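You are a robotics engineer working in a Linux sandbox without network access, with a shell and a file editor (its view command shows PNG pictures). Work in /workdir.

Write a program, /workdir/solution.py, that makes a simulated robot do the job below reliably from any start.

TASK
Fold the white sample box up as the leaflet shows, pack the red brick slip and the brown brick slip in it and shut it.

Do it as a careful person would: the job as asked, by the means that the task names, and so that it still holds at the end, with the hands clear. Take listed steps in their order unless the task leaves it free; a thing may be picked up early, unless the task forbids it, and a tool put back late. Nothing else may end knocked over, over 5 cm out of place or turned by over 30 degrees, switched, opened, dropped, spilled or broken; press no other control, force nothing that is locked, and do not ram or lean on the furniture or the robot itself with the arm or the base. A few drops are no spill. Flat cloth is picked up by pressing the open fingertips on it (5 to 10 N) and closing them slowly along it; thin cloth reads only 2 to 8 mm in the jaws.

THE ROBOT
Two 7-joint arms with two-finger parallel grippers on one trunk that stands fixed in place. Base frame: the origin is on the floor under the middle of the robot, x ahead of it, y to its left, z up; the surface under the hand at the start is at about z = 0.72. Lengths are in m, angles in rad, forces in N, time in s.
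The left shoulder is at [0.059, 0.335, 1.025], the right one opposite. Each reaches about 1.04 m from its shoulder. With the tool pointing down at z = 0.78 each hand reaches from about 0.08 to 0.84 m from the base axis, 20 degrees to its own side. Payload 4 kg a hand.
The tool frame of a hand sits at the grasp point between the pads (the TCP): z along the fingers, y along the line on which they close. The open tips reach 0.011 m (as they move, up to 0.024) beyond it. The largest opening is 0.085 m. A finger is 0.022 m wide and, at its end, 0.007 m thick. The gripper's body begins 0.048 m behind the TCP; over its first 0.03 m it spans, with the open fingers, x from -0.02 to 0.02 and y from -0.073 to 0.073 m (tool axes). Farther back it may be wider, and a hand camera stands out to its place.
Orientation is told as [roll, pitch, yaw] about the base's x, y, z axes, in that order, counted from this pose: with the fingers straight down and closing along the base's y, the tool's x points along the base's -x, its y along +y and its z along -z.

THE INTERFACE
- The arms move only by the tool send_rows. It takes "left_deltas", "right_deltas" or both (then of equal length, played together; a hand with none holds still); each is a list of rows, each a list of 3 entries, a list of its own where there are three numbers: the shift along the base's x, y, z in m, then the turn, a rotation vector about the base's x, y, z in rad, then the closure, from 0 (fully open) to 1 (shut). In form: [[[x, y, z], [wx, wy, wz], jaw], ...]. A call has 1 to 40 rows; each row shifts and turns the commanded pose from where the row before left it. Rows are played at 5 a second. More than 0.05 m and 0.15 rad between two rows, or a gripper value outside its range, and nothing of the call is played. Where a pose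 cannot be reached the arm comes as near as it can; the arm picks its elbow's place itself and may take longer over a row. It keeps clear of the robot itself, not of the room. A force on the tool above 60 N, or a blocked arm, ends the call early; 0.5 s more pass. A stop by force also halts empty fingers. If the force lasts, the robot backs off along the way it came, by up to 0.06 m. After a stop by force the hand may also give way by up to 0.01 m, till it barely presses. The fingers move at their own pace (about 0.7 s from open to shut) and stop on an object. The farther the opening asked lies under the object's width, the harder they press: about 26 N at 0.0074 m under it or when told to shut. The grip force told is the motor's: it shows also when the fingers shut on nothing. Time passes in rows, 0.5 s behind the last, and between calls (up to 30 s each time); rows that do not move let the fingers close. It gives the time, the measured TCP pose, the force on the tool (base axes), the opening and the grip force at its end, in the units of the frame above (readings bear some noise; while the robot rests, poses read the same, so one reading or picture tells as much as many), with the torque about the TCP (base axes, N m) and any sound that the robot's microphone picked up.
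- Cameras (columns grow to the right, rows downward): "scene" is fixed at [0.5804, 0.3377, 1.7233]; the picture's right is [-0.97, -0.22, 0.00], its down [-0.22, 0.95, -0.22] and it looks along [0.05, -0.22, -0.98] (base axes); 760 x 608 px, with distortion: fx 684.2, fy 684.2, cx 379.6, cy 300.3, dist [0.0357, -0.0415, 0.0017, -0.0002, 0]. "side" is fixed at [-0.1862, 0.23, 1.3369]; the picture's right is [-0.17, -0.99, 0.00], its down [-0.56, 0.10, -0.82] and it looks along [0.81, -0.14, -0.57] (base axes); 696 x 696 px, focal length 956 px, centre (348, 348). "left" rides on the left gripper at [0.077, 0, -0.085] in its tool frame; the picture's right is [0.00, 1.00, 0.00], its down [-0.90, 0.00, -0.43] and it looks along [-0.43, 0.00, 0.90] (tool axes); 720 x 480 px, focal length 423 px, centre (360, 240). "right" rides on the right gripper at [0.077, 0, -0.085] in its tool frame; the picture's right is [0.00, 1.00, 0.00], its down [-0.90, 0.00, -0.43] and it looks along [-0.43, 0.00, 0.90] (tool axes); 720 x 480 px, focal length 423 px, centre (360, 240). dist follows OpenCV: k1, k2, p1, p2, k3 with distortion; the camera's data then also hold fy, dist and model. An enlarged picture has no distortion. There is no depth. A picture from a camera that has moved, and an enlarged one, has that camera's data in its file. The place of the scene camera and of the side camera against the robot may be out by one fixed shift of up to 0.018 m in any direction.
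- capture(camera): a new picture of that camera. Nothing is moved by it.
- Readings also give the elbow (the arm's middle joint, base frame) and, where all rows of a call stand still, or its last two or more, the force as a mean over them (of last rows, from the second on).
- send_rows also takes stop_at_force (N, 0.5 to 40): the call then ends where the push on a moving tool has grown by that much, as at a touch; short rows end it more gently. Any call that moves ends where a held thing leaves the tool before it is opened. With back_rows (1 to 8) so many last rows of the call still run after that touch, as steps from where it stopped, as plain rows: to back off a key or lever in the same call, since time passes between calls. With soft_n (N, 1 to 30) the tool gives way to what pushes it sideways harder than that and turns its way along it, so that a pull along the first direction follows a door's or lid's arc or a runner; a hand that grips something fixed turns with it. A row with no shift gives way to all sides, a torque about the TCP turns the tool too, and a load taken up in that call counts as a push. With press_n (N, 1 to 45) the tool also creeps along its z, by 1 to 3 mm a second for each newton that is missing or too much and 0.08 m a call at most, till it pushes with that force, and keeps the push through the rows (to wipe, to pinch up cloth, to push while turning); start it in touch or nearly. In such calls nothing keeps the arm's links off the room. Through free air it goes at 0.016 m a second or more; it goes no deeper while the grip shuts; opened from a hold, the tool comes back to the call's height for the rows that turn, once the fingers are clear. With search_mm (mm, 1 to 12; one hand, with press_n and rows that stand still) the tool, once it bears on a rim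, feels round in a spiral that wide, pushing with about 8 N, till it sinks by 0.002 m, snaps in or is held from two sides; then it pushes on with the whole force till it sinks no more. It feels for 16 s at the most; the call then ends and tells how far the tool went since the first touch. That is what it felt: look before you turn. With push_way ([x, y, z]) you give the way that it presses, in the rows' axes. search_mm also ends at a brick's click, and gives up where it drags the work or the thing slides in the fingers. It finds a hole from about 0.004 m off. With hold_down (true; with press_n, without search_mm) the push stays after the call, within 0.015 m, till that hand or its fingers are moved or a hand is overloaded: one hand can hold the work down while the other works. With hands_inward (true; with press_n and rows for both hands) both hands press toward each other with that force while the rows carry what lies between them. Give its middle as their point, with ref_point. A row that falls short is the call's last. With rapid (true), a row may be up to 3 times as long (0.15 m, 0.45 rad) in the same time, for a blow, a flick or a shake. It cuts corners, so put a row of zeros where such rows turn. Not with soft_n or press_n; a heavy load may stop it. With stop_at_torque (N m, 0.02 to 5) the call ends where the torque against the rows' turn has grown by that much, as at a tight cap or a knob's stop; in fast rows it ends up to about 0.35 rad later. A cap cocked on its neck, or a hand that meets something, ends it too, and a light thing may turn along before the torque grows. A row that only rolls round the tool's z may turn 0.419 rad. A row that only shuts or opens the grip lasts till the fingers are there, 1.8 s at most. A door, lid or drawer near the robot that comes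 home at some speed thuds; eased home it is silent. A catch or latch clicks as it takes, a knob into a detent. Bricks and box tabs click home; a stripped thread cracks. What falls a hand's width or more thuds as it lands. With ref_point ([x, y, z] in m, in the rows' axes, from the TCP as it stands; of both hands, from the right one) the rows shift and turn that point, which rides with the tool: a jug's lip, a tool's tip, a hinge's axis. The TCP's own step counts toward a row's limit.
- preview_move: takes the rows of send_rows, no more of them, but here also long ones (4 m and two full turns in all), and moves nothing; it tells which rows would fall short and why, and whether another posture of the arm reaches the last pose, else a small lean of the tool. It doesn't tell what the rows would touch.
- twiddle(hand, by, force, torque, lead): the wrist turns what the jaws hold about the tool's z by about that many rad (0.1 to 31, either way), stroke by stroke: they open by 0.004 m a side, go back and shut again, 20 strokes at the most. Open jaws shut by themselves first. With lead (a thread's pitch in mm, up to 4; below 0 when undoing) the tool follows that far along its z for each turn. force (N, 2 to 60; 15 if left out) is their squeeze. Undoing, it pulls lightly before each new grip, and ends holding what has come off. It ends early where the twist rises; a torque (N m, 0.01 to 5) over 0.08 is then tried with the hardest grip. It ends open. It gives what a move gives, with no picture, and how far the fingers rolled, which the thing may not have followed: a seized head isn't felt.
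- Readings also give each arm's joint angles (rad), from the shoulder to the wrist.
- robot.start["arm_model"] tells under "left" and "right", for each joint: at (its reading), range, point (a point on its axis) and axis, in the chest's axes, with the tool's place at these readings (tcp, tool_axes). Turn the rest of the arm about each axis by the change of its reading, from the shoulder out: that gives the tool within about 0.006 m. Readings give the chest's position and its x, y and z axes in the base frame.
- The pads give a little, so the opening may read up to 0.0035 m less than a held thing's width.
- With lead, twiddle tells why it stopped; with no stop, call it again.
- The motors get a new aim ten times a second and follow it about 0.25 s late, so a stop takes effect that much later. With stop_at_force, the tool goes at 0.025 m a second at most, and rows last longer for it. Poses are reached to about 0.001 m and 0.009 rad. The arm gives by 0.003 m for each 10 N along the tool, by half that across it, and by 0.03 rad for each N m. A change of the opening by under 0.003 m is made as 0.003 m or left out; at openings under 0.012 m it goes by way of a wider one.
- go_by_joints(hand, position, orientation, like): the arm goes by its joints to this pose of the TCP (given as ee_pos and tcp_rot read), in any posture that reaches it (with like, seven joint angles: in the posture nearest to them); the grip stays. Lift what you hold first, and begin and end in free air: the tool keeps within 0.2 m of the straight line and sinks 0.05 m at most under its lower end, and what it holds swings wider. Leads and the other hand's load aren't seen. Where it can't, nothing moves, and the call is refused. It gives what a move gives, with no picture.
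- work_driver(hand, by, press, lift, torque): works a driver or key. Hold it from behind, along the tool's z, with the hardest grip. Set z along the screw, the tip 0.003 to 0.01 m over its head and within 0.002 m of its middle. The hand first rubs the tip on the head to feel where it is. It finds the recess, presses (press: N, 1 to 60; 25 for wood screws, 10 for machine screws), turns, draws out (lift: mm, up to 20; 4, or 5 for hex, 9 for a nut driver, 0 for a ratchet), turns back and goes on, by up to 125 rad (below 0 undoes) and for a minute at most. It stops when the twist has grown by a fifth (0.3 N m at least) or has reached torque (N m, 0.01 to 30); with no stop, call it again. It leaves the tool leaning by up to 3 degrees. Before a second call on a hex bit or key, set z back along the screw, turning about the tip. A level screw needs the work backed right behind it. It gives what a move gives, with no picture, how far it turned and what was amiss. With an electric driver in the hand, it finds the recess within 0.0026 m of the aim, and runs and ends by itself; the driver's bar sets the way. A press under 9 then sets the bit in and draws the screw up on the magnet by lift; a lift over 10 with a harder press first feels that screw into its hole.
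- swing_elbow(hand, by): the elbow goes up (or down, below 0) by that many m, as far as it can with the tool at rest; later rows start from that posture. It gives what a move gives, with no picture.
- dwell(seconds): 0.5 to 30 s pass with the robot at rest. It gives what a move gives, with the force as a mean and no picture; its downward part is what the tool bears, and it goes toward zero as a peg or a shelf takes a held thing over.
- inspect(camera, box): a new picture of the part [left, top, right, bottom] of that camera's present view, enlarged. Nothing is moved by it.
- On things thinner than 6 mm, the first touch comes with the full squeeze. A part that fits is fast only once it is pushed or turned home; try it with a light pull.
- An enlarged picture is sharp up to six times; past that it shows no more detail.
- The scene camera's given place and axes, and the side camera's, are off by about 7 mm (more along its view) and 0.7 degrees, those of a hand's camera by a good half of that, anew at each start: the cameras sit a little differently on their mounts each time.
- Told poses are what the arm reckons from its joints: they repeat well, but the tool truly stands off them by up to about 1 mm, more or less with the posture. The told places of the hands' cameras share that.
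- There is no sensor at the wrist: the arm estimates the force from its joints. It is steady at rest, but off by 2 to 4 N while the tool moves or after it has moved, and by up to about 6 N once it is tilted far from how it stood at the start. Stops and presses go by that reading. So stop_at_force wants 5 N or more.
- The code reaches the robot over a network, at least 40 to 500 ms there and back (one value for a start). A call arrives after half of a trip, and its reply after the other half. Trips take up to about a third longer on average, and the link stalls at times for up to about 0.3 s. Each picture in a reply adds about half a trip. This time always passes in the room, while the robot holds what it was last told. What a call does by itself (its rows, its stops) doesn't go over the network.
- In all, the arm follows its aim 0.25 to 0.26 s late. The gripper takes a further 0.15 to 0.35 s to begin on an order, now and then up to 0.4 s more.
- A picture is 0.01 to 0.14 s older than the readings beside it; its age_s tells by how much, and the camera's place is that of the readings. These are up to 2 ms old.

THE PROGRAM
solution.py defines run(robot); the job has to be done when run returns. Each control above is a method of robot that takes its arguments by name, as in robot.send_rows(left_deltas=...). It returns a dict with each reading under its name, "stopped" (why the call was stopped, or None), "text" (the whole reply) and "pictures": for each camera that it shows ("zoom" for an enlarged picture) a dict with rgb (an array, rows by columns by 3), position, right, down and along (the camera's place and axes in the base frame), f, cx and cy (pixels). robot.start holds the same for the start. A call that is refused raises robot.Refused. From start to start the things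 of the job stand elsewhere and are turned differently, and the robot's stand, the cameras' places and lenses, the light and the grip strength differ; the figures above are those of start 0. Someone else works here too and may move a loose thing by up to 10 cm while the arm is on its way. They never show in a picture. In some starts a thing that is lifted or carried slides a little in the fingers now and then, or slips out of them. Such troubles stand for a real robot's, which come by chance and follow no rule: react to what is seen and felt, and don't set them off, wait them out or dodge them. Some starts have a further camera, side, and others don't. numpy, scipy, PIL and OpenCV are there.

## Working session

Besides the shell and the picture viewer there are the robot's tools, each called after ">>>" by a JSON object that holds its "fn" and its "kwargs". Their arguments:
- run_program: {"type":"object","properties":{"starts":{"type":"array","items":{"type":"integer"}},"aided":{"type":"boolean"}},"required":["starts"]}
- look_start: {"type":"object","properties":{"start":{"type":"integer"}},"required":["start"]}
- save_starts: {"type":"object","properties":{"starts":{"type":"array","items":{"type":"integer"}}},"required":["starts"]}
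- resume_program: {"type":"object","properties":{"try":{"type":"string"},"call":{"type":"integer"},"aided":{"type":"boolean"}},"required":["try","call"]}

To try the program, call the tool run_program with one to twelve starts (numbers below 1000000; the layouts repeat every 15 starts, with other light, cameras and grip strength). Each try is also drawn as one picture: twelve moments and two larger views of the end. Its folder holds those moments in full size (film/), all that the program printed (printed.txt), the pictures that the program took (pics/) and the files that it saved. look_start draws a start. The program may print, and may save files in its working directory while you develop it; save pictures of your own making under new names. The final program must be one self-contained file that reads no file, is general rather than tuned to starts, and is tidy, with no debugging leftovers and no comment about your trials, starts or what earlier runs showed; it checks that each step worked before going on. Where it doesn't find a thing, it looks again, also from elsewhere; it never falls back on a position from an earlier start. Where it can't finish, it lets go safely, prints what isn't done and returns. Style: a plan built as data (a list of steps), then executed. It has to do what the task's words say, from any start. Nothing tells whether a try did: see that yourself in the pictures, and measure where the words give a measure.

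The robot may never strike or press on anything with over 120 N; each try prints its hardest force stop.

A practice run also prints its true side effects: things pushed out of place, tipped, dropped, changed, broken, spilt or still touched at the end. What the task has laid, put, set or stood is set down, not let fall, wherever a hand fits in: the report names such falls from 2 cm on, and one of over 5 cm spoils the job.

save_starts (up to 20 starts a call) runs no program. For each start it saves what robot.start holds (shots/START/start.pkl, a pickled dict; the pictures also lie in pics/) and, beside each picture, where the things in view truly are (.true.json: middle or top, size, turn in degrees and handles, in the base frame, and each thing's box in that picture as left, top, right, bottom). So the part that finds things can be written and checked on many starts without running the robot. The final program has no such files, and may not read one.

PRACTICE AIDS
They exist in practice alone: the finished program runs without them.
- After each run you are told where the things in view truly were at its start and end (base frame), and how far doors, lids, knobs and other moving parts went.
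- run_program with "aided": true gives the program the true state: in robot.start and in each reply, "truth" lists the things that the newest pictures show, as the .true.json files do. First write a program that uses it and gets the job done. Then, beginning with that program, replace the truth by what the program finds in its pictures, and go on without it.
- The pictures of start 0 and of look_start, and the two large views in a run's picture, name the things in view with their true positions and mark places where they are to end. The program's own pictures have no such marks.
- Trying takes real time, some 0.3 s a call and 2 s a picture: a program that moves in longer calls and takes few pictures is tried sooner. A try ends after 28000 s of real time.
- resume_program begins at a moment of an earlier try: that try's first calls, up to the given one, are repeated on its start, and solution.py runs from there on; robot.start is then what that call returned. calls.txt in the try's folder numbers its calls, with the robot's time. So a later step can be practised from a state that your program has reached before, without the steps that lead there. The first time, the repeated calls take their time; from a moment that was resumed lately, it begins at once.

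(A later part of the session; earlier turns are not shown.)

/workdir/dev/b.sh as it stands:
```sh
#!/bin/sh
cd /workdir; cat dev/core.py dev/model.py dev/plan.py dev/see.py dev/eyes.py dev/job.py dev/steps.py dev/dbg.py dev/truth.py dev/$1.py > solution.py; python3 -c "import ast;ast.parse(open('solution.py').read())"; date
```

```bash
cd /workdir; cat dev/steps.py dev/eyes.py
```

```text
# ---------------------------------------------------------------- the plan

def stands(least):
    return lambda job, name: job.box.angles[name] >= least


def front_raised(job):
    angles = job.box.angles
    return angles["wall top"] + angles["inner wall"] >= 60 and angles["front wall"] >= 7


def front_locked(job):
    return job.box.angles["front wall"] >= 80 and job.arms.clicks > 0


def within_reach(job):
    return np.linalg.norm((job.box.at(0, 182) - LID_PLACE)[:2]) < 200


def lid_shut(job):
    return job.box.angles["back wall"] >= 80 and job.box.angles["back wall"] + job.box.angles["lid"] >= 168


def side_way(name):
    """A side that is bent far over presses its ears outward."""
    return {name: (0, 50, 110), **{name.replace("side", ear): (0, -15, -60) for ear in ("front ear", "back ear")}}


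FRONT_WAY = {"front wall": (0, 0, 21, 51, 91), "wall top": (0, 6, 6, 33, 82), "inner wall": (0, 75, 75, 75, 100)}
LID_WAY = {"back wall": (0, 15, 50, 90, 92), "lid": (0, 0, 20, 50, 92)}

# What is done, how, to what; the angles that panels take on their way; how to tell that it worked.
PLAN = [
    *[(f"fold the {name} up", Job.fold_side, (name,), side_way(name), stands(66)) for name in ("left side", "right side")],
    *[(f"fold the {name} in", Job.fold_ear, (name,), {name: (-80, 130)}, stands(66))
      for name in ("right back ear", "right front ear", "left front ear", "left back ear")],
    ("crease the front", Job.raise_front, (), FRONT_WAY, front_raised),
    ("roll the front over the ears and lock it", Job.roll_front, (), FRONT_WAY, front_locked),
    *[(f"pack the {colour} slip", Job.pack, (colour,), {}, Job.holds) for colour in SLIPS],
    ("bring the lid within reach", Job.draw_near, (), {}, within_reach),
    *[(f"fold the {name} up", Job.fold_lid_flap, (name,), {name: (0, 130)}, stands(least))
      for name, least in (("right lid wing", 76), ("left lid wing", 76), ("lid flap", 48))],
    ("crease the back wall", Job.crease_back, (), LID_WAY, lambda job: job.box.angles["back wall"] >= 5),
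    ("shut the lid", Job.shut_lid, (), LID_WAY, lid_shut),
]
TRIES = 4


def attempt(job, words, action, *arguments):
    """Tells whether an action ran to its end; if not, the hands let go."""
    try:
        action(job, *arguments)
        return True
    except (Failed, job.arms.robot.Refused) as trouble:
        print(f"{words}: {trouble}")
    try:
        job.let_go()
    except (Failed, job.arms.robot.Refused) as trouble:
        print(f"letting go: {trouble}")
    return False


def execute(job, plan):
    """Works through the plan, and gives the steps that are not done."""
    if not any(attempt(job, "find the things", Job.survey) for _ in range(TRIES)):
        return plan
    return execute_steps(job, plan)


def execute_steps(job, plan):
    for index, (words, action, arguments, way, worked) in enumerate(plan):
        job.tried = []
        for _ in range(TRIES):
            job.chosen = None
            attempt(job, words, action, *arguments)
            seen = any(attempt(job, "look at the box", Job.look, way) for _ in range(2))
            if seen and worked(job, *arguments):
                break
            if not seen:
                return plan[index:]
            job.tried += [job.chosen] if job.chosen else []
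        else:
            return plan[index:]
    return []


# ---------------------------------------------------------------- getting about

HOVER = 12.0
CLEAR = 80.0
ROOM = 20.0
MOST_OFFSET = 33.0
RIGHTMOST = -470.0
NOTHING = np.zeros((0, 3))
WAITING = {"left": [(480, 580, 1020), (450, 440, 920), (370, 420, 880)],
           "right": [(490, -330, 1010), (390, -350, 900), (400, -390, 820)]}


def lowest(pose):
    return -tip_corners(pose)[:, 2].min()


class Mover:
    """Chooses postures and ways for the hands among the things that are known."""

    def __init__(self, robot):
        self.arms = Arms(robot)
        self.box, self.table, self.slips = None, None, {}
        self.tried = []

    def room_from_things(self, balls):
        room = balls[..., 1] - RIGHTMOST
        if self.table and self.table.leaflet:
            room = np.minimum(room, self.table.leaflet.distance(balls))
        return (room - RADII).min(-1)

    def rate(self, hand, poses, edges=NOTHING, skip=0):
        """Cost of each row of poses for a hand (infinite where it can't be), and the balls that it fills."""
        balls, ease = posture(hand, poses)
        raised = poses + np.outer(poses[..., 2] < TABLE + 70, np.r_[80 * UP, 0, 0, 0, 0]).reshape(poses.shape)
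        ease = np.minimum(ease, posture(hand, raised)[1] + 4).min(1)
        room = np.minimum(self.room_from_things(balls).min(1), room_from(edges, balls, skip).min(1) + 4)
        cost = abs(poses[:, 0, 5] - self.arms.aim[hand][5]) / 200 - np.minimum(ease, 15) / 10 - np.minimum(room, 20) / 10
        for tried_by, yaw in self.tried:
            cost += 1.2 * (tried_by == hand) * (abs(poses[:, 0, 5] - yaw) < 45)
        return np.where((ease > 0) & (room > 5), cost, np.inf), balls

    def choose(self, work, shapes=()):
        """Chooses the hand, and the row of poses, for work that takes one hand."""
        edges = np.vstack([shape.standing() for shape in shapes] + [NOTHING])
        costs = [self.rate(hand, work, edges, 8)[0] + np.linalg.norm(work[..., 3:5], axis=-1).mean(1) / 6
                 + abs(np.diff(work[..., 5])).sum(1) / 200 for hand in HANDS]
        if not np.isfinite(costs).any():
            raise Failed("no hand can get there")
        hand, row = np.unravel_index(np.argmin(costs), np.shape(costs))
        self.chosen = HANDS[hand], work[row, 0, 5]
        return HANDS[hand], work[row]

    def share(self, work, spots, shapes, lean=(0, 0, 0), holds=None, hands=HANDS):
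        """Chooses which hand works and which holds, and how each leans.

        work: rows of poses, any one of which would do the work; spots: where the other hand may press.
        """
        edges = np.vstack([shape.standing() for shape in shapes] + [NOTHING])
        if holds is None:
            holds = stances(leans_around((0, 12, 22, 32, 42)), np.arange(0, 360, 30))
            holds = holds[abs((holds[:, 3:5] * heading(holds[:, 5] + 90)[:, :2]).sum(1)) < 17]
            holds[:, 2] = [lowest(pose) for pose in holds]
        spots = np.reshape(spots, (len(spots), -1, 3))
        holds = np.vstack([holds.reshape(len(holds), -1, 7) + np.pad(spot, ((0, 0), (0, 4))) for spot in spots])
        best = (np.inf,)
        for hand in hands:
            work_cost, work_balls = self.rate(hand, work, edges, 8)
            work_cost += np.linalg.norm(work[:, 0, 3:5] - lean[:2], axis=1) / 10
            hold_cost, hold_balls = self.rate(other(hand), holds, edges)
            hold_cost += (holds[:, 0, 3:5] ** 2).sum(1) / 700
            usable = np.argsort(hold_cost)[:min(np.isfinite(hold_cost).sum(), 600)]
            for i in np.argsort(work_cost)[:30]:
                if not len(usable) or work_cost[i] + hold_cost[usable[0]] - 4 >= best[0]:
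                    break
                room = room_between(hold_balls[usable], work_balls[i]).min(1)
                apart = (work_balls[i, 0, :, 1] - hold_balls[usable, 0, :, 1]) * side_of(hand)
                crossed = np.maximum(100 - apart[:, WRIST_BALL], 0) + np.maximum(-apart[:, 0], 0)
                cost = work_cost[i] + hold_cost[usable] - np.minimum(room, 36) / 9 + crossed / 40
                cost[(room < 12) | (apart[:, WRIST_BALL] < 0)] = np.inf
                if cost.min() < best[0]:
                    best = cost.min(), hand, work[i], holds[usable[cost.argmin()]]
        if len(best) == 1:
            raise Failed("the hands find no room")
        self.chosen = best[1], best[2][0, 5]
        return best[1:]

    def room_along(self, ways, start):
        """The least room that the hands have on their ways, from each other and from things."""
        poses = self.arms.samples(start, ways, 25.0)
        balls, room = {}, 999.0
        for hand in HANDS:
            balls[hand], ease = posture(hand, poses[hand])
            room = min(room, self.room_from_things(balls[hand]).min() + 10, 3 * (ease.min() - min(ease[0], 0)) + 45)
        return min(room, room_between(*balls.values()).min()), len(poses["left"])

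    def travel(self, goals, level=None):
        """Takes one hand or both up, over and down to their goals by the shortest way that is free."""
        level = level or max(TABLE + CLEAR, self.box.edges()[:, 2].max() + 30)
        self.arms.settle(*goals)
        now = {hand: self.arms.pose(hand) for hand in HANDS}
        random = np.random.default_rng(0)

        def raised(poses):
            lift = max(level - min(poses[hand][2] for hand in goals), 0)
            return {**now, **{h: shifted(poses[h], UP * np.clip(level + 70 - poses[h][2], 0, lift)) for h in goals}}

        first, last, end = raised(now), raised(goals), {**now, **goals}

        def via(hand, share, swerve):
            pose = first[hand] + (last[hand] - first[hand]) * share
            pose[3:5] *= random.choice([0.0, 1.0])
            return shifted(pose, swerve)

        def detours():
            yield []
            for hand in goals:
                yield [{**first, hand: last[hand]}]
            for count in range(400):
                size, stops = min(60 + 2 * count, 260), 1 + count % 3
                swerves = {h: size * random.random() * random.uniform((-1, 0, 0), (0.3, 1, 0.7)) * (1, side_of(h), 1) for h in HANDS}
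                shares = {h: np.sort(np.clip(random.uniform(-0.5, 1.5, stops), 0, 1)) for h in goals}
                yield [{**now, **{h: via(h, shares[h][i], swerves[h]) for h in goals}} for i in range(stops)]

        def room_at(poses):
            return self.room_along({hand: [poses[hand]] for hand in HANDS}, poses)[0]

        best = (np.inf, -1.0, None)
        wanted = min([ROOM] + [room_at(poses) - 2 for poses in (now, first, last, end)])
        for count, stages in enumerate(detours()):
            ways = {h: [stage[h] for stage in [first] + stages + [last, end]] for h in HANDS}
            room, rows = self.room_along(ways, now)
            best = min(best, (rows + 4 * max(wanted - room, 0), room, ways), key=lambda option: option[0])
            if best[1] >= wanted and not 2 < count < 60:
                break
        _, self.room, ways = best
        if self.room < min(0, room_at(now) - 2):
            raise Failed("the hands find no free way")
        self.arms.move({hand: ways[hand] for hand in goals}, step=48)

    def upright(self, hand, point):
        """The pose at a point that asks the least turning of an idle hand."""
        line = point - SHOULDERS[hand]
        ahead = np.degrees(np.arctan2(line[1], line[0]))
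        return np.r_[point, 0, 0, np.clip(self.arms.aim[hand][5], ahead - 130, ahead + 130), 0]

    def aside(self, hand, way):
        """Where a hand waits while the other goes along a way."""
        poses = np.array([self.upright(hand, vec(*place)) for place in WAITING[hand]])[:, None]
        cost, balls = self.rate(hand, poses)
        room = room_between(balls, posture(other(hand), np.reshape(way, (-1, 7)))[0]).min(1)
        return poses[np.argmin(cost - np.minimum(room, 80) / 10), 0]

    def unwind(self):
        """Brings an arm whose shoulder or wrist has turned over back into its usual posture."""
        for hand in HANDS:
            joints = np.degrees(self.arms.reply[hand + "_joint angles"])
            if min(joints[1], joints[5]) < 0 or abs(joints[2]) > 75:
                self.travel({h: self.upright(h, vec(520, 80 + 300 * side_of(h), 1070)) for h in HANDS})
                self.arms.straighten(hand)


# ---------------------------------------------------------------- keeping track of things

class Watcher(Mover):
    """Finds the things, and keeps what is known of them up to date."""

    def __init__(self, robot):
        super().__init__(robot)
        self.cameras = {name: Camera((0.4, 4) if name in HANDS else (0.7, 14)) for name in robot.start["pictures"]}

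    def view(self, name):
        picture = self.arms.robot.capture(camera=name)["pictures"][name]
        view = View(self.cameras[name], picture, self.arms.balls(name))
        if view.camera.hues is None:
            guess_hues(view)
        return view

    def wide_views(self):
        """Views of the whole table, one after the other for as long as more are asked for."""
        for name in ("scene", "side", "scene"):
            if name in self.cameras:
                self.travel({hand: self.upright(hand, vec(*WAITING[hand][0])) for hand in HANDS}, 1010)
                yield self.view(name)
        self.travel({hand: vec(560, 40 + 130 * side_of(hand), 1030, 0, 0, 0, 0) for hand in HANDS}, 1010)
        yield from map(self.view, HANDS)

    def overlook(self, points, height=210.0, turned=False):
        """Views of these points from both hands, side by side above them."""
        goals, (x, y, _) = {}, points.mean(0)
        height = max(TABLE + height, self.box.edges()[:, 2].max() + 50)
        for hand in HANDS:
            side, now = side_of(hand), self.arms.aim[hand][5]
            yaws = [yaw for yaw in range(-180, 181, 30) if side * heading(yaw)[1] > -0.6 and not (turned and abs(wrap(yaw - now)) < 130)]
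            poses = vec(*[(x + ahead, y + 125 * side, height + more, 0, 0, yaw, 0)
                          for ahead in range(-270, 121, 30) for more in (0, 90) for yaw in yaws])
            cost = self.rate(hand, poses[:, None])[0] + (poses[:, 2] - height) / 20 - 8 * in_sight(poses, points)
            if not np.isfinite(cost).any():
                raise Failed("the hands cannot get above the box")
            goals[hand] = poses[cost.argmin()]
        self.travel(goals)
        return [self.view(hand) for hand in HANDS]

    def survey(self):
        """Finds the flat box, the table and the slips, and learns from far and near views how the cameras sit."""
        for camera in self.cameras.values():
            camera.error = np.zeros(6)
        for wide in self.wide_views():
            score, rough = find_box(wide, Box(vec(550, 50, TABLE), 0), 350, range(-180, 180, 6))
            if score > 0.3:
                break
        else:
            raise Failed("the flat box is nowhere to be seen")
        learn_hues(wide, rough)
        self.box, self.table = rough, Table(wide, rough)
        rim = np.vstack([rough.on(name, along_outline(PANELS[name][3], 14)[0]) for name in PANELS if name not in ("floor", "lid")])
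        views = self.overlook(rim, 235)
        _, box = max((find_box(view, rough, 130, range(-30, 31, 6)) for view in views), key=lambda found: found[0])
        for view in views:
            learn_hues(view, box)
        wide.camera.error[3:] += wide.mount[0] @ (box.origin - rough.origin)
        views += self.overlook(rim, 190, turned=True)
        box, *_ = fit(views + [wide], faces, box, (14, 8), {view.camera: None for view in views + [wide]})
        views += self.overlook(rim, 60)
        box, good, bad = fit(views + [wide], faces, box, (12, 6, 4, 3), {view.camera: None for view in views + [wide]})
        if good < 2.5 * bad or np.linalg.norm(wide.camera.error[3:]) > 55:
            raise Failed("the views of the box do not agree")
        self.box, self.table = box, Table(wide, box)
        for colour in SLIPS:
            self.spot_slip(colour, [wide], vec(500, 0), 380)

    def spot_slip(self, colour, views, near, reach):
        """Looks for a slip around a point; tells whether it was seen."""
        score, slip = max((find_slip(view, colour, np.r_[near[:2], TABLE], reach) for view in views), key=lambda found: found[0])
        if score > 0.5:
            slip.origin[2] = TABLE + CARD * self.box.plain(self.box.local(slip.origin)[:2])
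            self.slips[colour] = slip
        return score > 0.5

    def seek_slip(self, colour):
        if colour not in self.slips and not any(self.spot_slip(colour, [view], vec(500, 0), 380) for view in self.wide_views()):
            raise Failed(f"the {colour} slip is nowhere to be seen")

    def look(self, way):
        """Measures where the box lies, how far the panels of a way have been folded, and where the slips lie."""
        self.unwind()
        wide_views = self.wide_views()
        for last in (False, False, True):
            shapes = stages(self.box, way)
            points = [shape.on(name, along_outline(PANELS[name][3], 14)[0]) for shape in (shapes[0], shapes[-1]) for name in way or ["floor"]]
            views = self.overlook(np.vstack(points + [self.box.edges()[::8]]))
            box, good, bad = locate(views, self.box, way)
            if good > max(1.6 * bad, 40) or last:
                break
            wide = next(wide_views)
            score, rough = max((find_box(wide, shape, 170, range(-48, 49, 6)) for shape in shapes), key=lambda found: found[0])
            self.box = rough if score > 0.25 else self.box
        if good < max(0.7 * bad, 40):
            raise Failed("the box is nowhere to be seen")
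        self.box = measure(views, box, way)
        for colour in SLIPS:
            self.spot_slip(colour, views, self.slips.get(colour, self.box).origin, 130)

    def approach(self, goals, way=None):
        """Takes the hands to their goals, and makes sure on the way that the box still lies where it was seen."""
        lift = UP * max(TABLE + 95 - min(pose[2] for pose in goals.values()), 0)
        self.travel({hand: shifted(goals[hand], lift) if hand in goals else self.aside(hand, way) for hand in HANDS})
        box, good, bad = locate([self.view(hand) for hand in goals], self.box, {})
        if good > max(bad, 40) and np.linalg.norm(box.origin - self.box.origin) > 12:
            raise Failed("the box no longer lies where it was seen")
        self.arms.move({hand: [pose] for hand, pose in goals.items()})
```

```bash
cd /workdir; sed -n 255,315p dev/job.py; cat dev/dbg.py dev/truth.py dev/e2.py dev/mk.py
```

```text
        self.release(holder)
        grip = arms.aim[hand]
        press = shifted(press, box.way(0, box.local(arms.pose(hand)[:3])[1] + 69.5))
        self.travel({holder: shifted(press, 10 * UP)}, TABLE + 70)
        arms.clicks = 0
        arms.move({holder: [press] + [self.pushing(holder, press, box.way(0, 7, -44))] * 2}, step=5)
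        for again in range(3):
            if again:
                loose = gapped(arms.pose(hand), 17)
                arms.move({hand: [arms.pose(hand)] + [loose] * 4 + [gapped(grip, 17)] + [grip] * 5}, step=8)
            arms.move({hand: [self.pushing(hand, shifted(grip, UP * (lowest(grip) - 10)), -22 * UP)] * 2}, step=4)
            if arms.clicks >= 2:
                break
        grip = arms.pose(hand)
        opened = gapped(grip, 26 if arms.clicks else 70)
        arms.move({holder: [shifted(press, 15 * UP)] + [shifted(press, 45 * UP)] * 4,
                   hand: [grip] + [opened] * 3 + [shifted(opened, 45 * UP)]}, step=15)
        if not arms.clicks:
            raise Failed("the tabs did not click home")
        box.angles.update({"left side": 88, "right side": 88, "left front ear": 90, "right front ear": 90,
                           "front wall": 89, "wall top": 80, "inner wall": 99})

    # -- moving things

    def slide(self, point, shift, force):
        """Presses a finger on a thing and draws it along the table."""
        presses = stances([(0, 0)], range(0, 360, 30)) + np.r_[point, 0, 0, 0, 0]
        hand, (press, end) = self.choose(np.stack([presses, presses + np.r_[shift, 0, 0, 0, 0]], 1), [self.box])
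        self.approach({hand: shifted(press, HOVER * UP)}, [press, end])
        push = self.pushing(hand, end, force * (0.3 * unit(shift) - UP))
        self.arms.move({hand: [press, self.pushing(hand, press, -force * UP), push, push, end, shifted(end, HOVER * UP)]}, step=6)

    def around(self, colour):
        """Points of all that stands up beside a slip."""
        return np.vstack([self.box.standing()] + [slip.edges() for name, slip in self.slips.items() if name != colour])

    def ways_to_carry(self, colour, goal):
        """Rows of poses that take a slip to a goal, low over the table, by grips that have room for the fingers."""
        slip, around = self.slips[colour], self.around(colour)
        line = np.linspace(slip.origin, goal.origin, 13)
        near = distances(around[:, :2], line[:, :2]) < 56 + np.linalg.norm(line[1] - line[0])
        line[:, 2] = np.where(near, around[:, 2:], TABLE + CARD).max(0, initial=TABLE + CARD) + 5
        walls = np.vstack([around - UP * down for down in (0, 12, 24)])
        ways = []
        for first, last, tilt, along in itertools.product(*(stances([(0, 0)], (s.yaw, s.yaw + 180))[:, 5] for s in (slip, goal)),
                                                          (0, -8, 8, -16, 16, -24, 24), (0, -18, 18)):
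            yaws = np.r_[first, np.linspace(first, last, 13), last]
            points = np.vstack([slip.origin, line, goal.origin]) + heading(yaws) * along + UP * abs(tilt) / 5
            way = np.c_[points, heading(yaws)[:, :2] * tilt, yaws, 0 * yaws]
            way[0] = gapped(shifted(way[0], 3.5 * UP), 66)
            if abs(last - first) < 200 and room_from(walls, posture("left", way[0])[0]) > -3:
                ways.append((abs(along), way))
        return np.array([way for along, way in ways if along == min(along for along, _ in ways)])

    def free_places(self, colour, reach, twist=0):
        """Places around a slip, its edges at each, and how far they are from other things; none off the free table."""
        table, slip = self.table, self.slips[colour]
        places = Grid(slip.origin, reach, reach / 20).points.reshape(-1, 3)
        edges = places[:, None] + slip.moved(0, 0, twist).edges() - slip.origin
        free = ((table.read(table.inside, edges).min(1) > 12) & (table.read(table.clear, edges).min(1) > 45)
                & (places[:, 1] > -260) & (np.linalg.norm(places[:, :2], axis=1) < 680))

import pickle, sys
class Spy:
    """dev only: logs every reply, keeps the truth"""
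    def __init__(s, robot):
        s.r = robot; s.start = robot.start; s.T = {}; s.Refused = robot.Refused; s.n = 0; s.note(robot.start)
    def note(s, r):
        for t in r.get('truth') or []: s.T[t['name'].replace('white sample box ', '')] = t
    def __getattr__(s, name):
        def call(**kw):
            r = getattr(s.r, name)(**kw); s.note(r); s.n += 1
            if name == 'send_rows' and not OFF: open('joints.txt', 'a').write(' '.join('%.4f' % v for h in HANDS for k in ('_ee_pos', '_tcp_rot', '_joint angles', '_elbow') for v in r[h + k]) + '\n')
            ex = [l for l in r['text'].split('\n') if l and not l.startswith(('left_', 'right_', 'time_s', 'chest', 'stops so far', 'left joints', 'right joints'))]
            if ex and name not in ('capture', 'inspect') and not OFF: log('  [%d]' % s.n, ' | '.join(ex)[:220])
            return r
        return call
OFF = False
def log(*a):
    if OFF: print(*a)
    else: print(*a, file=open('log.txt', 'a'))
def r0(a): return '[' + ','.join('%.0f' % v for v in a).replace('-0,', '0,') + ']'
def r1(a): return '[' + ','.join('%.1f' % v for v in a) + ']'
def short(k): return ''.join(w[0] for w in k.split()) if k != 'lid' else 'lid'

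ARM = None
class Dev(Job):
    seen = {}; way = None; shots = None; TRUE = True; verbose = False
    def __init__(s, robot):
        s.robot = robot = Spy(robot); s.data = []
        Job.__init__(s, robot)
        move = s.arms.move
        def logged(ways, *a, **k):
            try: return move(ways, *a, **k)
            finally:
                f = sys._getframe(1); A = s.arms
                if s.box and not OFF and f.f_code.co_name != 'move':
                    B = turn(UP, s.box.yaw)
                    log(' #%d t=%.0f %s:%d' % (s.robot.n, A.reply['time_s'], f.f_code.co_name, f.f_lineno), *['%s%s F%s w%.0f' % (h[0], r0(s.box.local(A.pose(h)[:3])), r0(A.force(h) @ B), A.width(h)) for h in HANDS], 'room %.0f' % s.room if f.f_code.co_name == 'travel' else '', s.changes())
        s.arms.move = logged
    last = {}
    def changes(s):
        if 'white sample box' not in s.robot.T: return ''
        t = s.true_box(); now = {**{short(k): v for k, v in t.angles.items() if k in s.robot.T}, 'X': t.origin[0], 'Y': t.origin[1], 'A': t.yaw}
        ch = {k: v for k, v in now.items() if abs(v - s.last.get(k, 0)) > 1.9}; s.last = {**s.last, **ch}
        return ' '.join('%s=%.0f' % kv for kv in ch.items())
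    def true_box(s):
        b = s.robot.T['white sample box']
        return Box(vec(1000 * b['centre'][0], 1000 * b['centre'][1], TABLE), b['yaw'], {**(s.box.angles if s.box else {}), **{k: t['now'] for k, t in s.robot.T.items() if k in PANELS}})
    def report(s, tag):
        if 'white sample box' not in s.robot.T: 
            ch = ' '.join('%s=%d' % (short(k), v) for k, v in s.box.angles.items() if abs(v - s.seen.get(k, 0)) > 3); s.seen = dict(s.box.angles)
            return log('%s t=%.0f box%s' % (tag, s.arms.reply['time_s'], r0([*s.box.origin[:2], s.box.yaw])), ch, *['%s%s' % (c, r0([*s.box.local(v.origin)[:2], wrap(v.yaw - s.box.yaw)])) for c, v in s.slips.items()])
        t = s.true_box(); now = {k: round(v) for k, v in t.angles.items()}
        ch = ' '.join('%s=%d%+d' % (short(k), v, round(s.box.angles[k] - v)) for k, v in now.items() if abs(v - s.seen.get(k, 0)) > 2 or abs(s.box.angles[k] - v) > 6); s.seen = {k: v if abs(v - s.seen.get(k, 0)) > 2 else s.seen.get(k, 0) for k, v in now.items()}
        sl = ['%s%s e%.0f' % (c, r0(s.box.local(v.origin)[:2]), np.linalg.norm(v.origin[:2] - 1000 * vec(*s.robot.T[c + ' brick slip']['centre'][:2]))) for c, v in s.slips.items() if c + ' brick slip' in s.robot.T]
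        log('%s t=%.0f box%s err%s %.1f' % (tag, s.arms.reply['time_s'], r0([*t.origin[:2], t.yaw]), r1(t.local(s.box.origin)[:2]), wrap(s.box.yaw - t.yaw)), ch, *sl)
    def view(s, name):
        v = Job.view(s, name)
        if not OFF:
            t = s.true_box() if 'white sample box' in s.robot.T else None
            s.data.append(dict(call=s.robot.n, cam=name, by=[sys._getframe(i).f_code.co_name for i in (1, 2, 3, 4)], balls=s.arms.balls(name), errors={k: (c.error.copy(), c.hues) for k, c in s.cameras.items()},
                               belief=s.box and (s.box.origin.copy(), s.box.yaw, dict(s.box.angles)), truth=t and (t.origin, t.yaw, t.angles), way=s.way,
                               slips={c: s.robot.T.get(c + ' brick slip') for c in SLIPS}))
            pickle.dump(s.data, open('data.pkl', 'wb'))
        return v
    def share(s, *a, **k):
        h, w, hold = Job.share(s, *a, **k)
        log('  share', h, r0(s.box.local(w[0, :3])), r0(w[0, 3:6]), 'hold', r0(s.box.local(hold[0, :3])), r0(hold[0, 3:6]), 'room %.0f' % room_between(posture(h, w)[0], posture(other(h), hold)[0]).min())
        return h, w, hold
    def choose(s, *a, **k):
        h, w = Job.choose(s, *a, **k); log('  choose', sys._getframe(1).f_code.co_name, h, r0(w[0, :6]), r0(w[-1, :6])); return h, w
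_look, _survey, _attempt = Watcher.look, Watcher.survey, attempt
def look(s, way): s.way = way; _look(s, way); s.report('LOOK')
def survey(s):
    _survey(s); s.report('SURVEY'); log('  cams', *[k + r1(c.error) for k, c in s.cameras.items()])
    if not OFF: pickle.dump(dict(errors={k: (c.error, c.hues) for k, c in s.cameras.items()}, table={k: (v if k not in ('grid', 'leaflet') else vars(v)) for k, v in vars(s.table).items()}), open('survey.pkl', 'wb'))
def attempt(job, words, action, *a):
    if words != 'look at the box': log('== %s (call %d)' % (words, job.robot.n))
    return _attempt(job, words, action, *a)
Job.look, Job.survey = look, survey
_print = print
def print(*a, **k):
    if not k and not OFF: _print('!!', *a, file=open('log.txt', 'a'))
    _print(*a, **k)
def run(robot):
    J = Dev(robot); print('left:', [s[0] for s in execute(J, PLAN)][:1])
# mk.py run call first_step [last_step] : builds a resume program from a logged look
import sys,glob,pickle,base64,zlib,os
d=glob.glob('/workdir/runs/'+sys.argv[1]+'*')[0]; call=int(sys.argv[2])
src=open(d+'/origin.txt').read().strip() if os.path.exists(d+'/origin.txt') else d
data=pickle.load(open(d+'/data.pkl','rb')); nxt=[e for e in data if e['call']>call]; e=nxt[0] if nxt else data[-1]
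sv=pickle.load(open(src+'/survey.pkl','rb')); t=sv['table']
import numpy as np
t={k:(v.astype(np.float16) if k in('inside','clear') else v) for k,v in t.items() if k not in('plan','other','grid')}
blob=base64.b85encode(zlib.compress(pickle.dumps((e['errors'],e['belief'],t,src)))).decode()
last=sys.argv[4] if len(sys.argv)>4 else ''
open('/workdir/dev/er.py','w').write('''def run(robot):
    import base64, zlib
    errors, belief, t, src = pickle.loads(zlib.decompress(base64.b85decode(%r)))
    open('origin.txt','w').write(src)
    J = Dev(robot); J.cameras = {k: Camera((0.4, 4)) for k in errors}; J.robot.n = %d
    for k, (e, h) in errors.items(): J.cameras[k].error, J.cameras[k].hues = e, h
    J.box = Box(*belief); J.table = T = Table.__new__(Table); T.grid = Grid(vec(600, 50), 600, 3)
    T.inside, T.clear = np.float32(t['inside']), np.float32(t['clear']); T.leaflet = Leaflet(t['leaflet']['origin'], t['leaflet']['yaw'])
    J.arms.clicks = 2
    if 'white sample box' in J.robot.T and J.box.angles['front wall'] > 80: J.box.angles.update({'wall top': 80, 'inner wall': 99})
    J.look({})
    print('left:', [s[0] for s in execute_steps(J, PLAN[%s:%s])][:1])
''' % (blob,call,sys.argv[3],last))
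os.system('/workdir/dev/b.sh er')
```

```bash
cd /workdir; cat dev/core.py dev/model.py
```

```text
import copy
import functools
import itertools
import re

import numpy as np
import cv2
from scipy.optimize import least_squares
from scipy.spatial.transform import Rotation

HANDS = ("left", "right")
UP = np.array([0.0, 0.0, 1.0])


class Failed(Exception):
    """A step did not work out."""


def other(hand):
    return HANDS[hand == "left"]


def side_of(hand):
    return 1 if hand == "left" else -1


def vec(*values):
    return np.array(values, float)


def unit(v):
    return v / np.maximum(np.linalg.norm(v, axis=-1, keepdims=True), 1e-9)


def heading(degrees):
    a = np.radians(degrees)
    return np.stack([np.cos(a), np.sin(a), np.zeros_like(a)], -1)


def turn(axis, degrees):
    return cv2.Rodrigues(np.asarray(axis, float) * np.radians(degrees))[0]


def wrap(degrees):
    return (degrees + 180.0) % 360.0 - 180.0


# ---------------------------------------------------------------- the hand
# A pose is [x, y, z, lean x, lean y, yaw, gap]: the point between the ends of the fingers, the way
# in which the hand leans from there, the side on which its camera stands, and the jaws' opening.

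OPEN = 85.0
FINGER_WIDTH, FINGER_THICKNESS = 22.0, 7.0
JOINT_STIFFNESS = vec(875, 875, 875, 875, 330, 330, 330)


def finger_length(gap):
    """How far the fingers end beyond the TCP; they swing on links as they open."""
    return np.sqrt(57.15 ** 2 - (np.asarray(gap) / 2 - 4.9) ** 2) * 0.964 - 31.3


def tool_axes(pose):
    pose = np.asarray(pose, float)
    flat = pose.reshape(-1, 7)
    x = heading(flat[:, 5])
    upright = np.stack([x, np.cross(-UP, x), np.broadcast_to(-UP, x.shape)], -1)
    lean = np.radians(np.stack([-flat[:, 4], flat[:, 3], 0 * flat[:, 3]], -1))
    return (Rotation.from_rotvec(lean).as_matrix() @ upright).reshape(pose.shape[:-1] + (3, 3))


def pose_of(point, axes, near, gap):
    """The pose with these tool axes whose yaw is the nearest to a given one."""
    lean = unit(-axes[:2, 2]) * np.degrees(np.arccos(np.clip(-axes[2, 2], -1, 1)))
    x = Rotation.from_rotvec(np.radians([lean[1], -lean[0], 0])).apply(axes[:, 0])
    return np.r_[point, lean, near + wrap(np.degrees(np.arctan2(x[1], x[0])) - near), gap]


def swung(pose, centre, rotation):
    return pose_of(centre + rotation @ (pose[:3] - centre), rotation @ tool_axes(pose), pose[5], pose[6])


def tcp_of(pose):
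    return pose[..., :3] - tool_axes(pose)[..., 2] * finger_length(pose[..., 6:7])


def tip_corners(pose):
    """Corners of the end of the shut fingers, from the pose's point."""
    corners = vec(*[(i * FINGER_WIDTH / 2, j * FINGER_THICKNESS, 0) for i in (-1, 1) for j in (-1, 1)])
    return corners @ tool_axes(pose).T


def placed(pose, point):
    return np.r_[point, pose[3:]]


def shifted(pose, by):
    return placed(pose, pose[:3] + by)


def gapped(pose, gap):
    return np.r_[pose[:6], gap]


class Arms:
    """Moves the hands along lists of poses and keeps what they last read."""

    def __init__(self, robot):
        self.robot = robot
        self.reply = robot.start
        self.aim, self.clicks = {}, 0
        self.settle(*HANDS)

    def pose(self, hand):
        axes = Rotation.from_euler("xyz", self.reply[hand + "_tcp_rot"]).as_matrix() @ np.diag([-1.0, 1.0, -1.0])
        tcp = 1000 * vec(*self.reply[hand + "_ee_pos"])
        gap = self.aim[hand][6] if hand in self.aim else min(self.width(hand), OPEN)
        roll = np.degrees(self.reply[hand + "_joint angles"][6])
        near = self.aim[hand][5] if hand in self.aim else (-roll if hand == "left" else roll)
        return pose_of(tcp + axes[:, 2] * finger_length(gap), axes, near, gap)

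    def force(self, hand):
        return vec(*self.reply[hand + "_contact_force"])

    def width(self, hand):
        return 1000 * self.reply[hand + "_width"]

    def give(self, hand):
        """How far the finger ends yield to a force on them, in mm per N."""
        model = self.robot.start["arm_model"][hand]
        points, axes = np.array(model["point"] + [model["tcp"]]), unit(np.array(model["axis"]))
        for i, change in enumerate(vec(*self.reply[hand + "_joint angles"]) - model["at"]):
            rotation = turn(axes[i], np.degrees(change))
            points[i + 1:] = (points[i + 1:] - points[i]) @ rotation.T + points[i]
            axes[i + 1:] = axes[i + 1:] @ rotation.T
        along = tool_axes(self.aim[hand])[:, 2]
        levers = np.cross(axes, points[7] + along * finger_length(0) / 1000 - points[:7])
        return 1000 * levers.T @ (levers / JOINT_STIFFNESS[:, None]) + 0.25 * np.outer(along, along)

    def settle(self, *hands):
        """Counts further moves from where the hands stand."""
        for hand in hands:
            self.aim[hand] = self.pose(hand)

    @staticmethod
    def samples(start, ways, step):
        """The poses at the rows' ends; both hands come to their next goals together."""
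        poses = {hand: [start[hand]] for hand in ways}
        for goals in zip(*ways.values()):
            legs = [(poses[hand][-1], goal) for hand, goal in zip(ways, goals)]
            length = max(np.linalg.norm(tcp_of(b) - tcp_of(a)) for a, b in legs)
            angle = max(np.linalg.norm((b - a)[3:5]) + abs(b[5] - a[5]) for a, b in legs)
            count = int(np.ceil(max(length / step, angle / 8.3, 1e-3)))
            for hand, (a, b) in zip(ways, legs):
                poses[hand] += [a + (b - a) * (i + 1) / count for i in range(count)]
        return {hand: np.array(p) for hand, p in poses.items()}

    @staticmethod
    def rows(poses):
        axes = tool_axes(poses)
        shifts = np.diff(tcp_of(poses), axis=0) / 1000
        turns = Rotation.from_matrix(axes[1:] @ axes[:-1].transpose(0, 2, 1)).as_rotvec()
        jaws = np.clip(1 - poses[1:, 6] / OPEN, 0, 1)
        return [[s.tolist(), t.tolist(), float(j)] for s, t, j in zip(shifts, turns, jaws)]

    def move(self, ways, step=40.0, insist=3, **options):
        """Plays the ways of one hand or both, to their ends or to a touch that was asked for.

        insist: how often to go on where card has only slipped along between the jaws.
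        """
        poses = self.samples(self.aim, ways, step)
        count = max(len(p) for p in poses.values())
        for first in range(0, count - 1, 40):
            part = {hand: p[first:first + 41] for hand, p in poses.items()}
            self.reply = self.robot.send_rows(**{h + "_deltas": self.rows(p) for h, p in part.items()}, **options)
            self.aim.update({hand: p[-1] for hand, p in part.items()})
            self.clicks += self.reply["text"].count("click")
            stop = self.reply["stopped"] or ""
            if stop or "as far as the arm can" in self.reply["text"]:
                aim, row = dict(self.aim), re.search(r"row (\d+)", stop)
                self.settle(*(HANDS if stop else ways))
                if "stop_at_force" in options:
                    return
                if not insist or "left the tool" not in stop:
                    raise Failed(stop or "a hand could not get there")
                done = min(first + int(row.group(1)) if row else first + 40, count - 1)
                rest = {h: list(poses[h][done:]) if h in poses else [aim[h]] * (count - done) for h in HANDS}
                return self.move(rest, step * 1.01, insist - 1, **options)

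    def straighten(self, hand):
        """Takes the arm of an upright hand by its joints to the posture with the elbow on top."""
        line = self.aim[hand][:3] - SHOULDERS[hand]
        side, ahead = side_of(hand), np.degrees(np.arctan2(line[1], line[0]))
        like = np.radians([-side * ahead, 30, 0, 70, 0, 80, side * (ahead - self.aim[hand][5])])
        self.reply = self.robot.go_by_joints(hand=hand, position=list(self.reply[hand + "_ee_pos"]),
                                             orientation=list(self.reply[hand + "_tcp_rot"]), like=like.tolist())
        self.settle(hand)

    def balls(self, camera):
        """Centres and radii of balls that cover what a camera may see of the hands and arms as they stand."""
        balls = []
        for hand in HANDS:
            pose = self.pose(hand)
            centres = posture(hand, pose)[0][:len(BALLS)]
            if hand == camera:
                fingers = np.c_[centres, BALLS[:, 3] + 3][:2 * len(FINGER_BALLS)]
                balls += [fingers, (fingers[2:] + fingers[:-2]) / 2, fingers[:2] + np.r_[tool_axes(pose) @ (6, 0, 8), -5]]
                continue
            elbow = 1000 * vec(*self.reply[hand + "_elbow"])
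            arm = np.vstack([np.linspace(centres[WRIST_BALL], elbow, 7), np.linspace(elbow, SHOULDERS[hand], 9)])
            balls += [np.c_[centres, BALLS[:, 3] + 4], np.c_[arm, [62] * len(arm)]]
        return np.vstack(balls)


# ---------------------------------------------------------------- the things
# The box's frame: origin on the table under the middle of the floor, y toward the lid, x to the right.
# Each panel: its parent, the way out from its hinge, the hinge's distance that way, its flat outline.

TABLE = 720.0
CARD = 3.0
CREASE = 250.0
SLIPS = ("red", "brown")


def mirrored(outline):
    return [(-x, y) for x, y in reversed(outline)]


def symmetric(half):
    return half + mirrored(half)


SIDE = [(81.5, -70.6), (121, -70.6), (121, 70.6), (81.5, 70.6)]
FRONT_EAR = [(84.5, -70.6), (84.5, -120), (109.5, -120), (119, -99.5), (119, -70.6)]
BACK_EAR = [(84.5, 70.6), (119, 70.6), (119, 95.5), (109, 116.2), (84.5, 116.2)]
WING = [(77.2, 118.5), (84, 120.4), (93, 128), (101.4, 140), (107.3, 152), (107.3, 232.3), (77.2, 243.8)]
PANELS = {
    "floor": (None, None, None, symmetric([(81.5, -74), (81.5, 74)])),
    "right side": ("floor", (1, 0), 81.5, SIDE),
    "left side": ("floor", (-1, 0), 81.5, mirrored(SIDE)),
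    "right front ear": ("right side", (0, -1), 70.6, FRONT_EAR),
    "left front ear": ("left side", (0, -1), 70.6, mirrored(FRONT_EAR)),
    "right back ear": ("right side", (0, 1), 70.6, BACK_EAR),
    "left back ear": ("left side", (0, 1), 70.6, mirrored(BACK_EAR)),
    "front wall": ("floor", (0, -1), 74.0, symmetric([(83.5, -113.3), (83.5, -74)])),
    "wall top": ("front wall", (0, -1), 113.3, symmetric([(79, -120), (79, -113.3)])),
    "inner wall": ("wall top", (0, -1), 120.0,
                   symmetric([(28, -156.5), (30, -159.5), (59, -159.5), (61, -156.5), (76, -156.5), (79, -120)])),
    "back wall": ("floor", (0, 1), 74.0, symmetric([(81.5, 74), (81.5, 113.2)])),
    "lid": ("back wall", (0, 1), 113.2, symmetric([(77.2, 113.2), (77.2, 251.2)])),
    "right lid wing": ("lid", (1, 0), 77.2, WING),
    "left lid wing": ("lid", (-1, 0), 77.2, mirrored(WING)),
    "lid flap": ("lid", (0, 1), 251.2, symmetric([(71, 251.2), (60, 281)])),
}


def along_outline(outline, spacing):
    """Points spread along a closed outline, and the outward normals there."""
    corners = np.array(outline, float)
    points, normals = [], []
    for a, b in zip(corners, np.roll(corners, -1, 0)):
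        count = max(int(np.linalg.norm(b - a) / spacing + 0.5), 1)
        points += [a + (b - a) * (i + 0.5) / count for i in range(count)]
        normals += [unit(vec(b[1] - a[1], a[0] - b[0]))] * count
    return np.array(points), np.array(normals)


@functools.lru_cache(None)
def rim(outline, thickness):
    """Points along the edges of both faces of a slab, and the way that the edge runs at each."""
    points, normals = along_outline(outline, 7)
    return (np.vstack([np.c_[points, [face * thickness / 2] * len(points)] for face in (-1, 1)]),
            np.tile(np.cross(UP, np.c_[normals, [0] * len(points)]), (2, 1)))


@functools.lru_cache(None)
def bounds(outline, thickness):
    """The outward normals of the planes that bound a slab, and how far out they lie."""
    corners = cv2.convexHull(np.float32(outline))[:, 0]
    normals = (np.roll(corners, -1, 0) - corners)[:, ::-1] * (1, -1)
    return np.vstack([np.pad(normals, ((0, 0), (0, 1))), UP, -UP]), np.r_[(normals * corners).sum(1), thickness / 2, thickness / 2]


@functools.lru_cache(None)
def blank():
    """The flat box short of its cut edges, in cells of a quarter of a millimetre around the middle one."""
    cells = np.zeros((2401, 2401), np.uint8)
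    for *_, outline in PANELS.values():
        cv2.fillPoly(cells, [np.int32(4 * np.array(outline) + 1200.5)], 1)
    return cv2.erode(cells, np.ones((3, 3))) > 0


class Thing:
    """Something made of slabs, each a rotation, a shift, a flat outline and a thickness."""

    def __init__(self, origin, yaw):
        self.origin, self.yaw = np.array(origin, float), float(yaw)

    def moved(self, x, y, yaw=0.0):
        thing = copy.copy(self)
        thing.origin, thing.yaw = self.origin + (x, y, 0), self.yaw + yaw
        return thing

    def way(self, x, y, z=0.0):
        return turn(UP, self.yaw) @ vec(x, y, z)

    def at(self, x, y, z=0.0):
        return self.origin + self.way(x, y, z)

    def local(self, points):
        return (points - self.origin) @ turn(UP, self.yaw)

    def plain(self, flat):
        return True

    def solids(self):
        """The corners of each slab."""
        return [np.array([(x, y, z) for x, y in outline for z in (-thickness / 2, thickness / 2)]) @ rotation.T + shift
                for rotation, shift, outline, thickness in self.slabs()]

    def edges(self):
        """Points along the upper edges of all slabs."""
        return np.vstack([along_outline(outline, 14)[0] @ rotation[:, :2].T + shift + UP * thickness / 2
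                          for rotation, shift, outline, thickness in self.slabs()])

    def standing(self):
        points = self.edges()
        return points[points[:, 2] > TABLE + 9.5]


class Slip(Thing):
    LENGTH, WIDTH, HEIGHT = 92.0, 50.0, 20.0

    def slabs(self):
        outline = symmetric([(self.LENGTH / 2, -self.WIDTH / 2), (self.LENGTH / 2, self.WIDTH / 2)])
        return [(turn(UP, self.yaw), self.origin + UP * self.HEIGHT / 2, outline, self.HEIGHT)]


class Leaflet(Thing):
    """Its origin is the middle of its foot; it faces along its -y and leans back."""
    WIDTH, SLOPE, LEAN = 420.0, 293.0, 25.0

    def slabs(self):
        rotation = turn(UP, self.yaw) @ turn((1, 0, 0), 90 - self.LEAN)
        return [(rotation, self.origin, symmetric([(self.WIDTH / 2, 0), (self.WIDTH / 2, self.SLOPE)]), 1.0)]

    def distance(self, points):
        """From its face and from all that is behind it."""
        x, up, ahead = np.moveaxis((points - self.origin) @ self.slabs()[0][0], -1, 0)
        return np.linalg.norm(np.maximum([abs(x) - self.WIDTH / 2, up - self.SLOPE, ahead], 0), axis=0)


class Box(Thing):
    """Where the box lies and how far each panel is folded."""

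    def __init__(self, origin, yaw, angles=None):
        super().__init__(origin, yaw)
        self.angles = {**dict.fromkeys(PANELS, 0.0), **(angles or {})}

    def folded(self, angles):
        return Box(self.origin, self.yaw, {**self.angles, **angles})

    def plain(self, flat):
        x, y = np.int32(np.clip(4 * flat + 1200.5, 0, 2400)).T
        return blank()[y, x]

    @staticmethod
    def family(names):
        """The numbers of these panels and of all that hang on them."""
        names = set(names)
        for name, (parent, *_) in PANELS.items():
            names |= {name} if parent in names else set()
        return [i for i, name in enumerate(PANELS) if name in names]

    def frames(self):
        """For each panel the rotation and shift that take its flat points (z = 0 in mid-card) into the room."""
        frames = {"floor": (turn(UP, self.yaw), self.origin + UP * CARD / 2)}
        for name, (parent, out, distance, _) in PANELS.items():
            if parent:
                rotation, shift = frames[parent]
                hinge, fold = vec(*out, 0) * distance, turn((out[1], -out[0], 0), self.angles[name])
                frames[name] = rotation @ fold, shift + rotation @ (hinge - fold @ hinge)
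        return frames

    def on(self, name, points, height=0.0):
        rotation, shift = self.frames()[name]
        return np.asarray(points, float) @ rotation[:, :2].T + rotation[:, 2] * height + shift

    def slabs(self):
        return [(*frame, PANELS[name][3], CARD) for name, frame in self.frames().items()]
```

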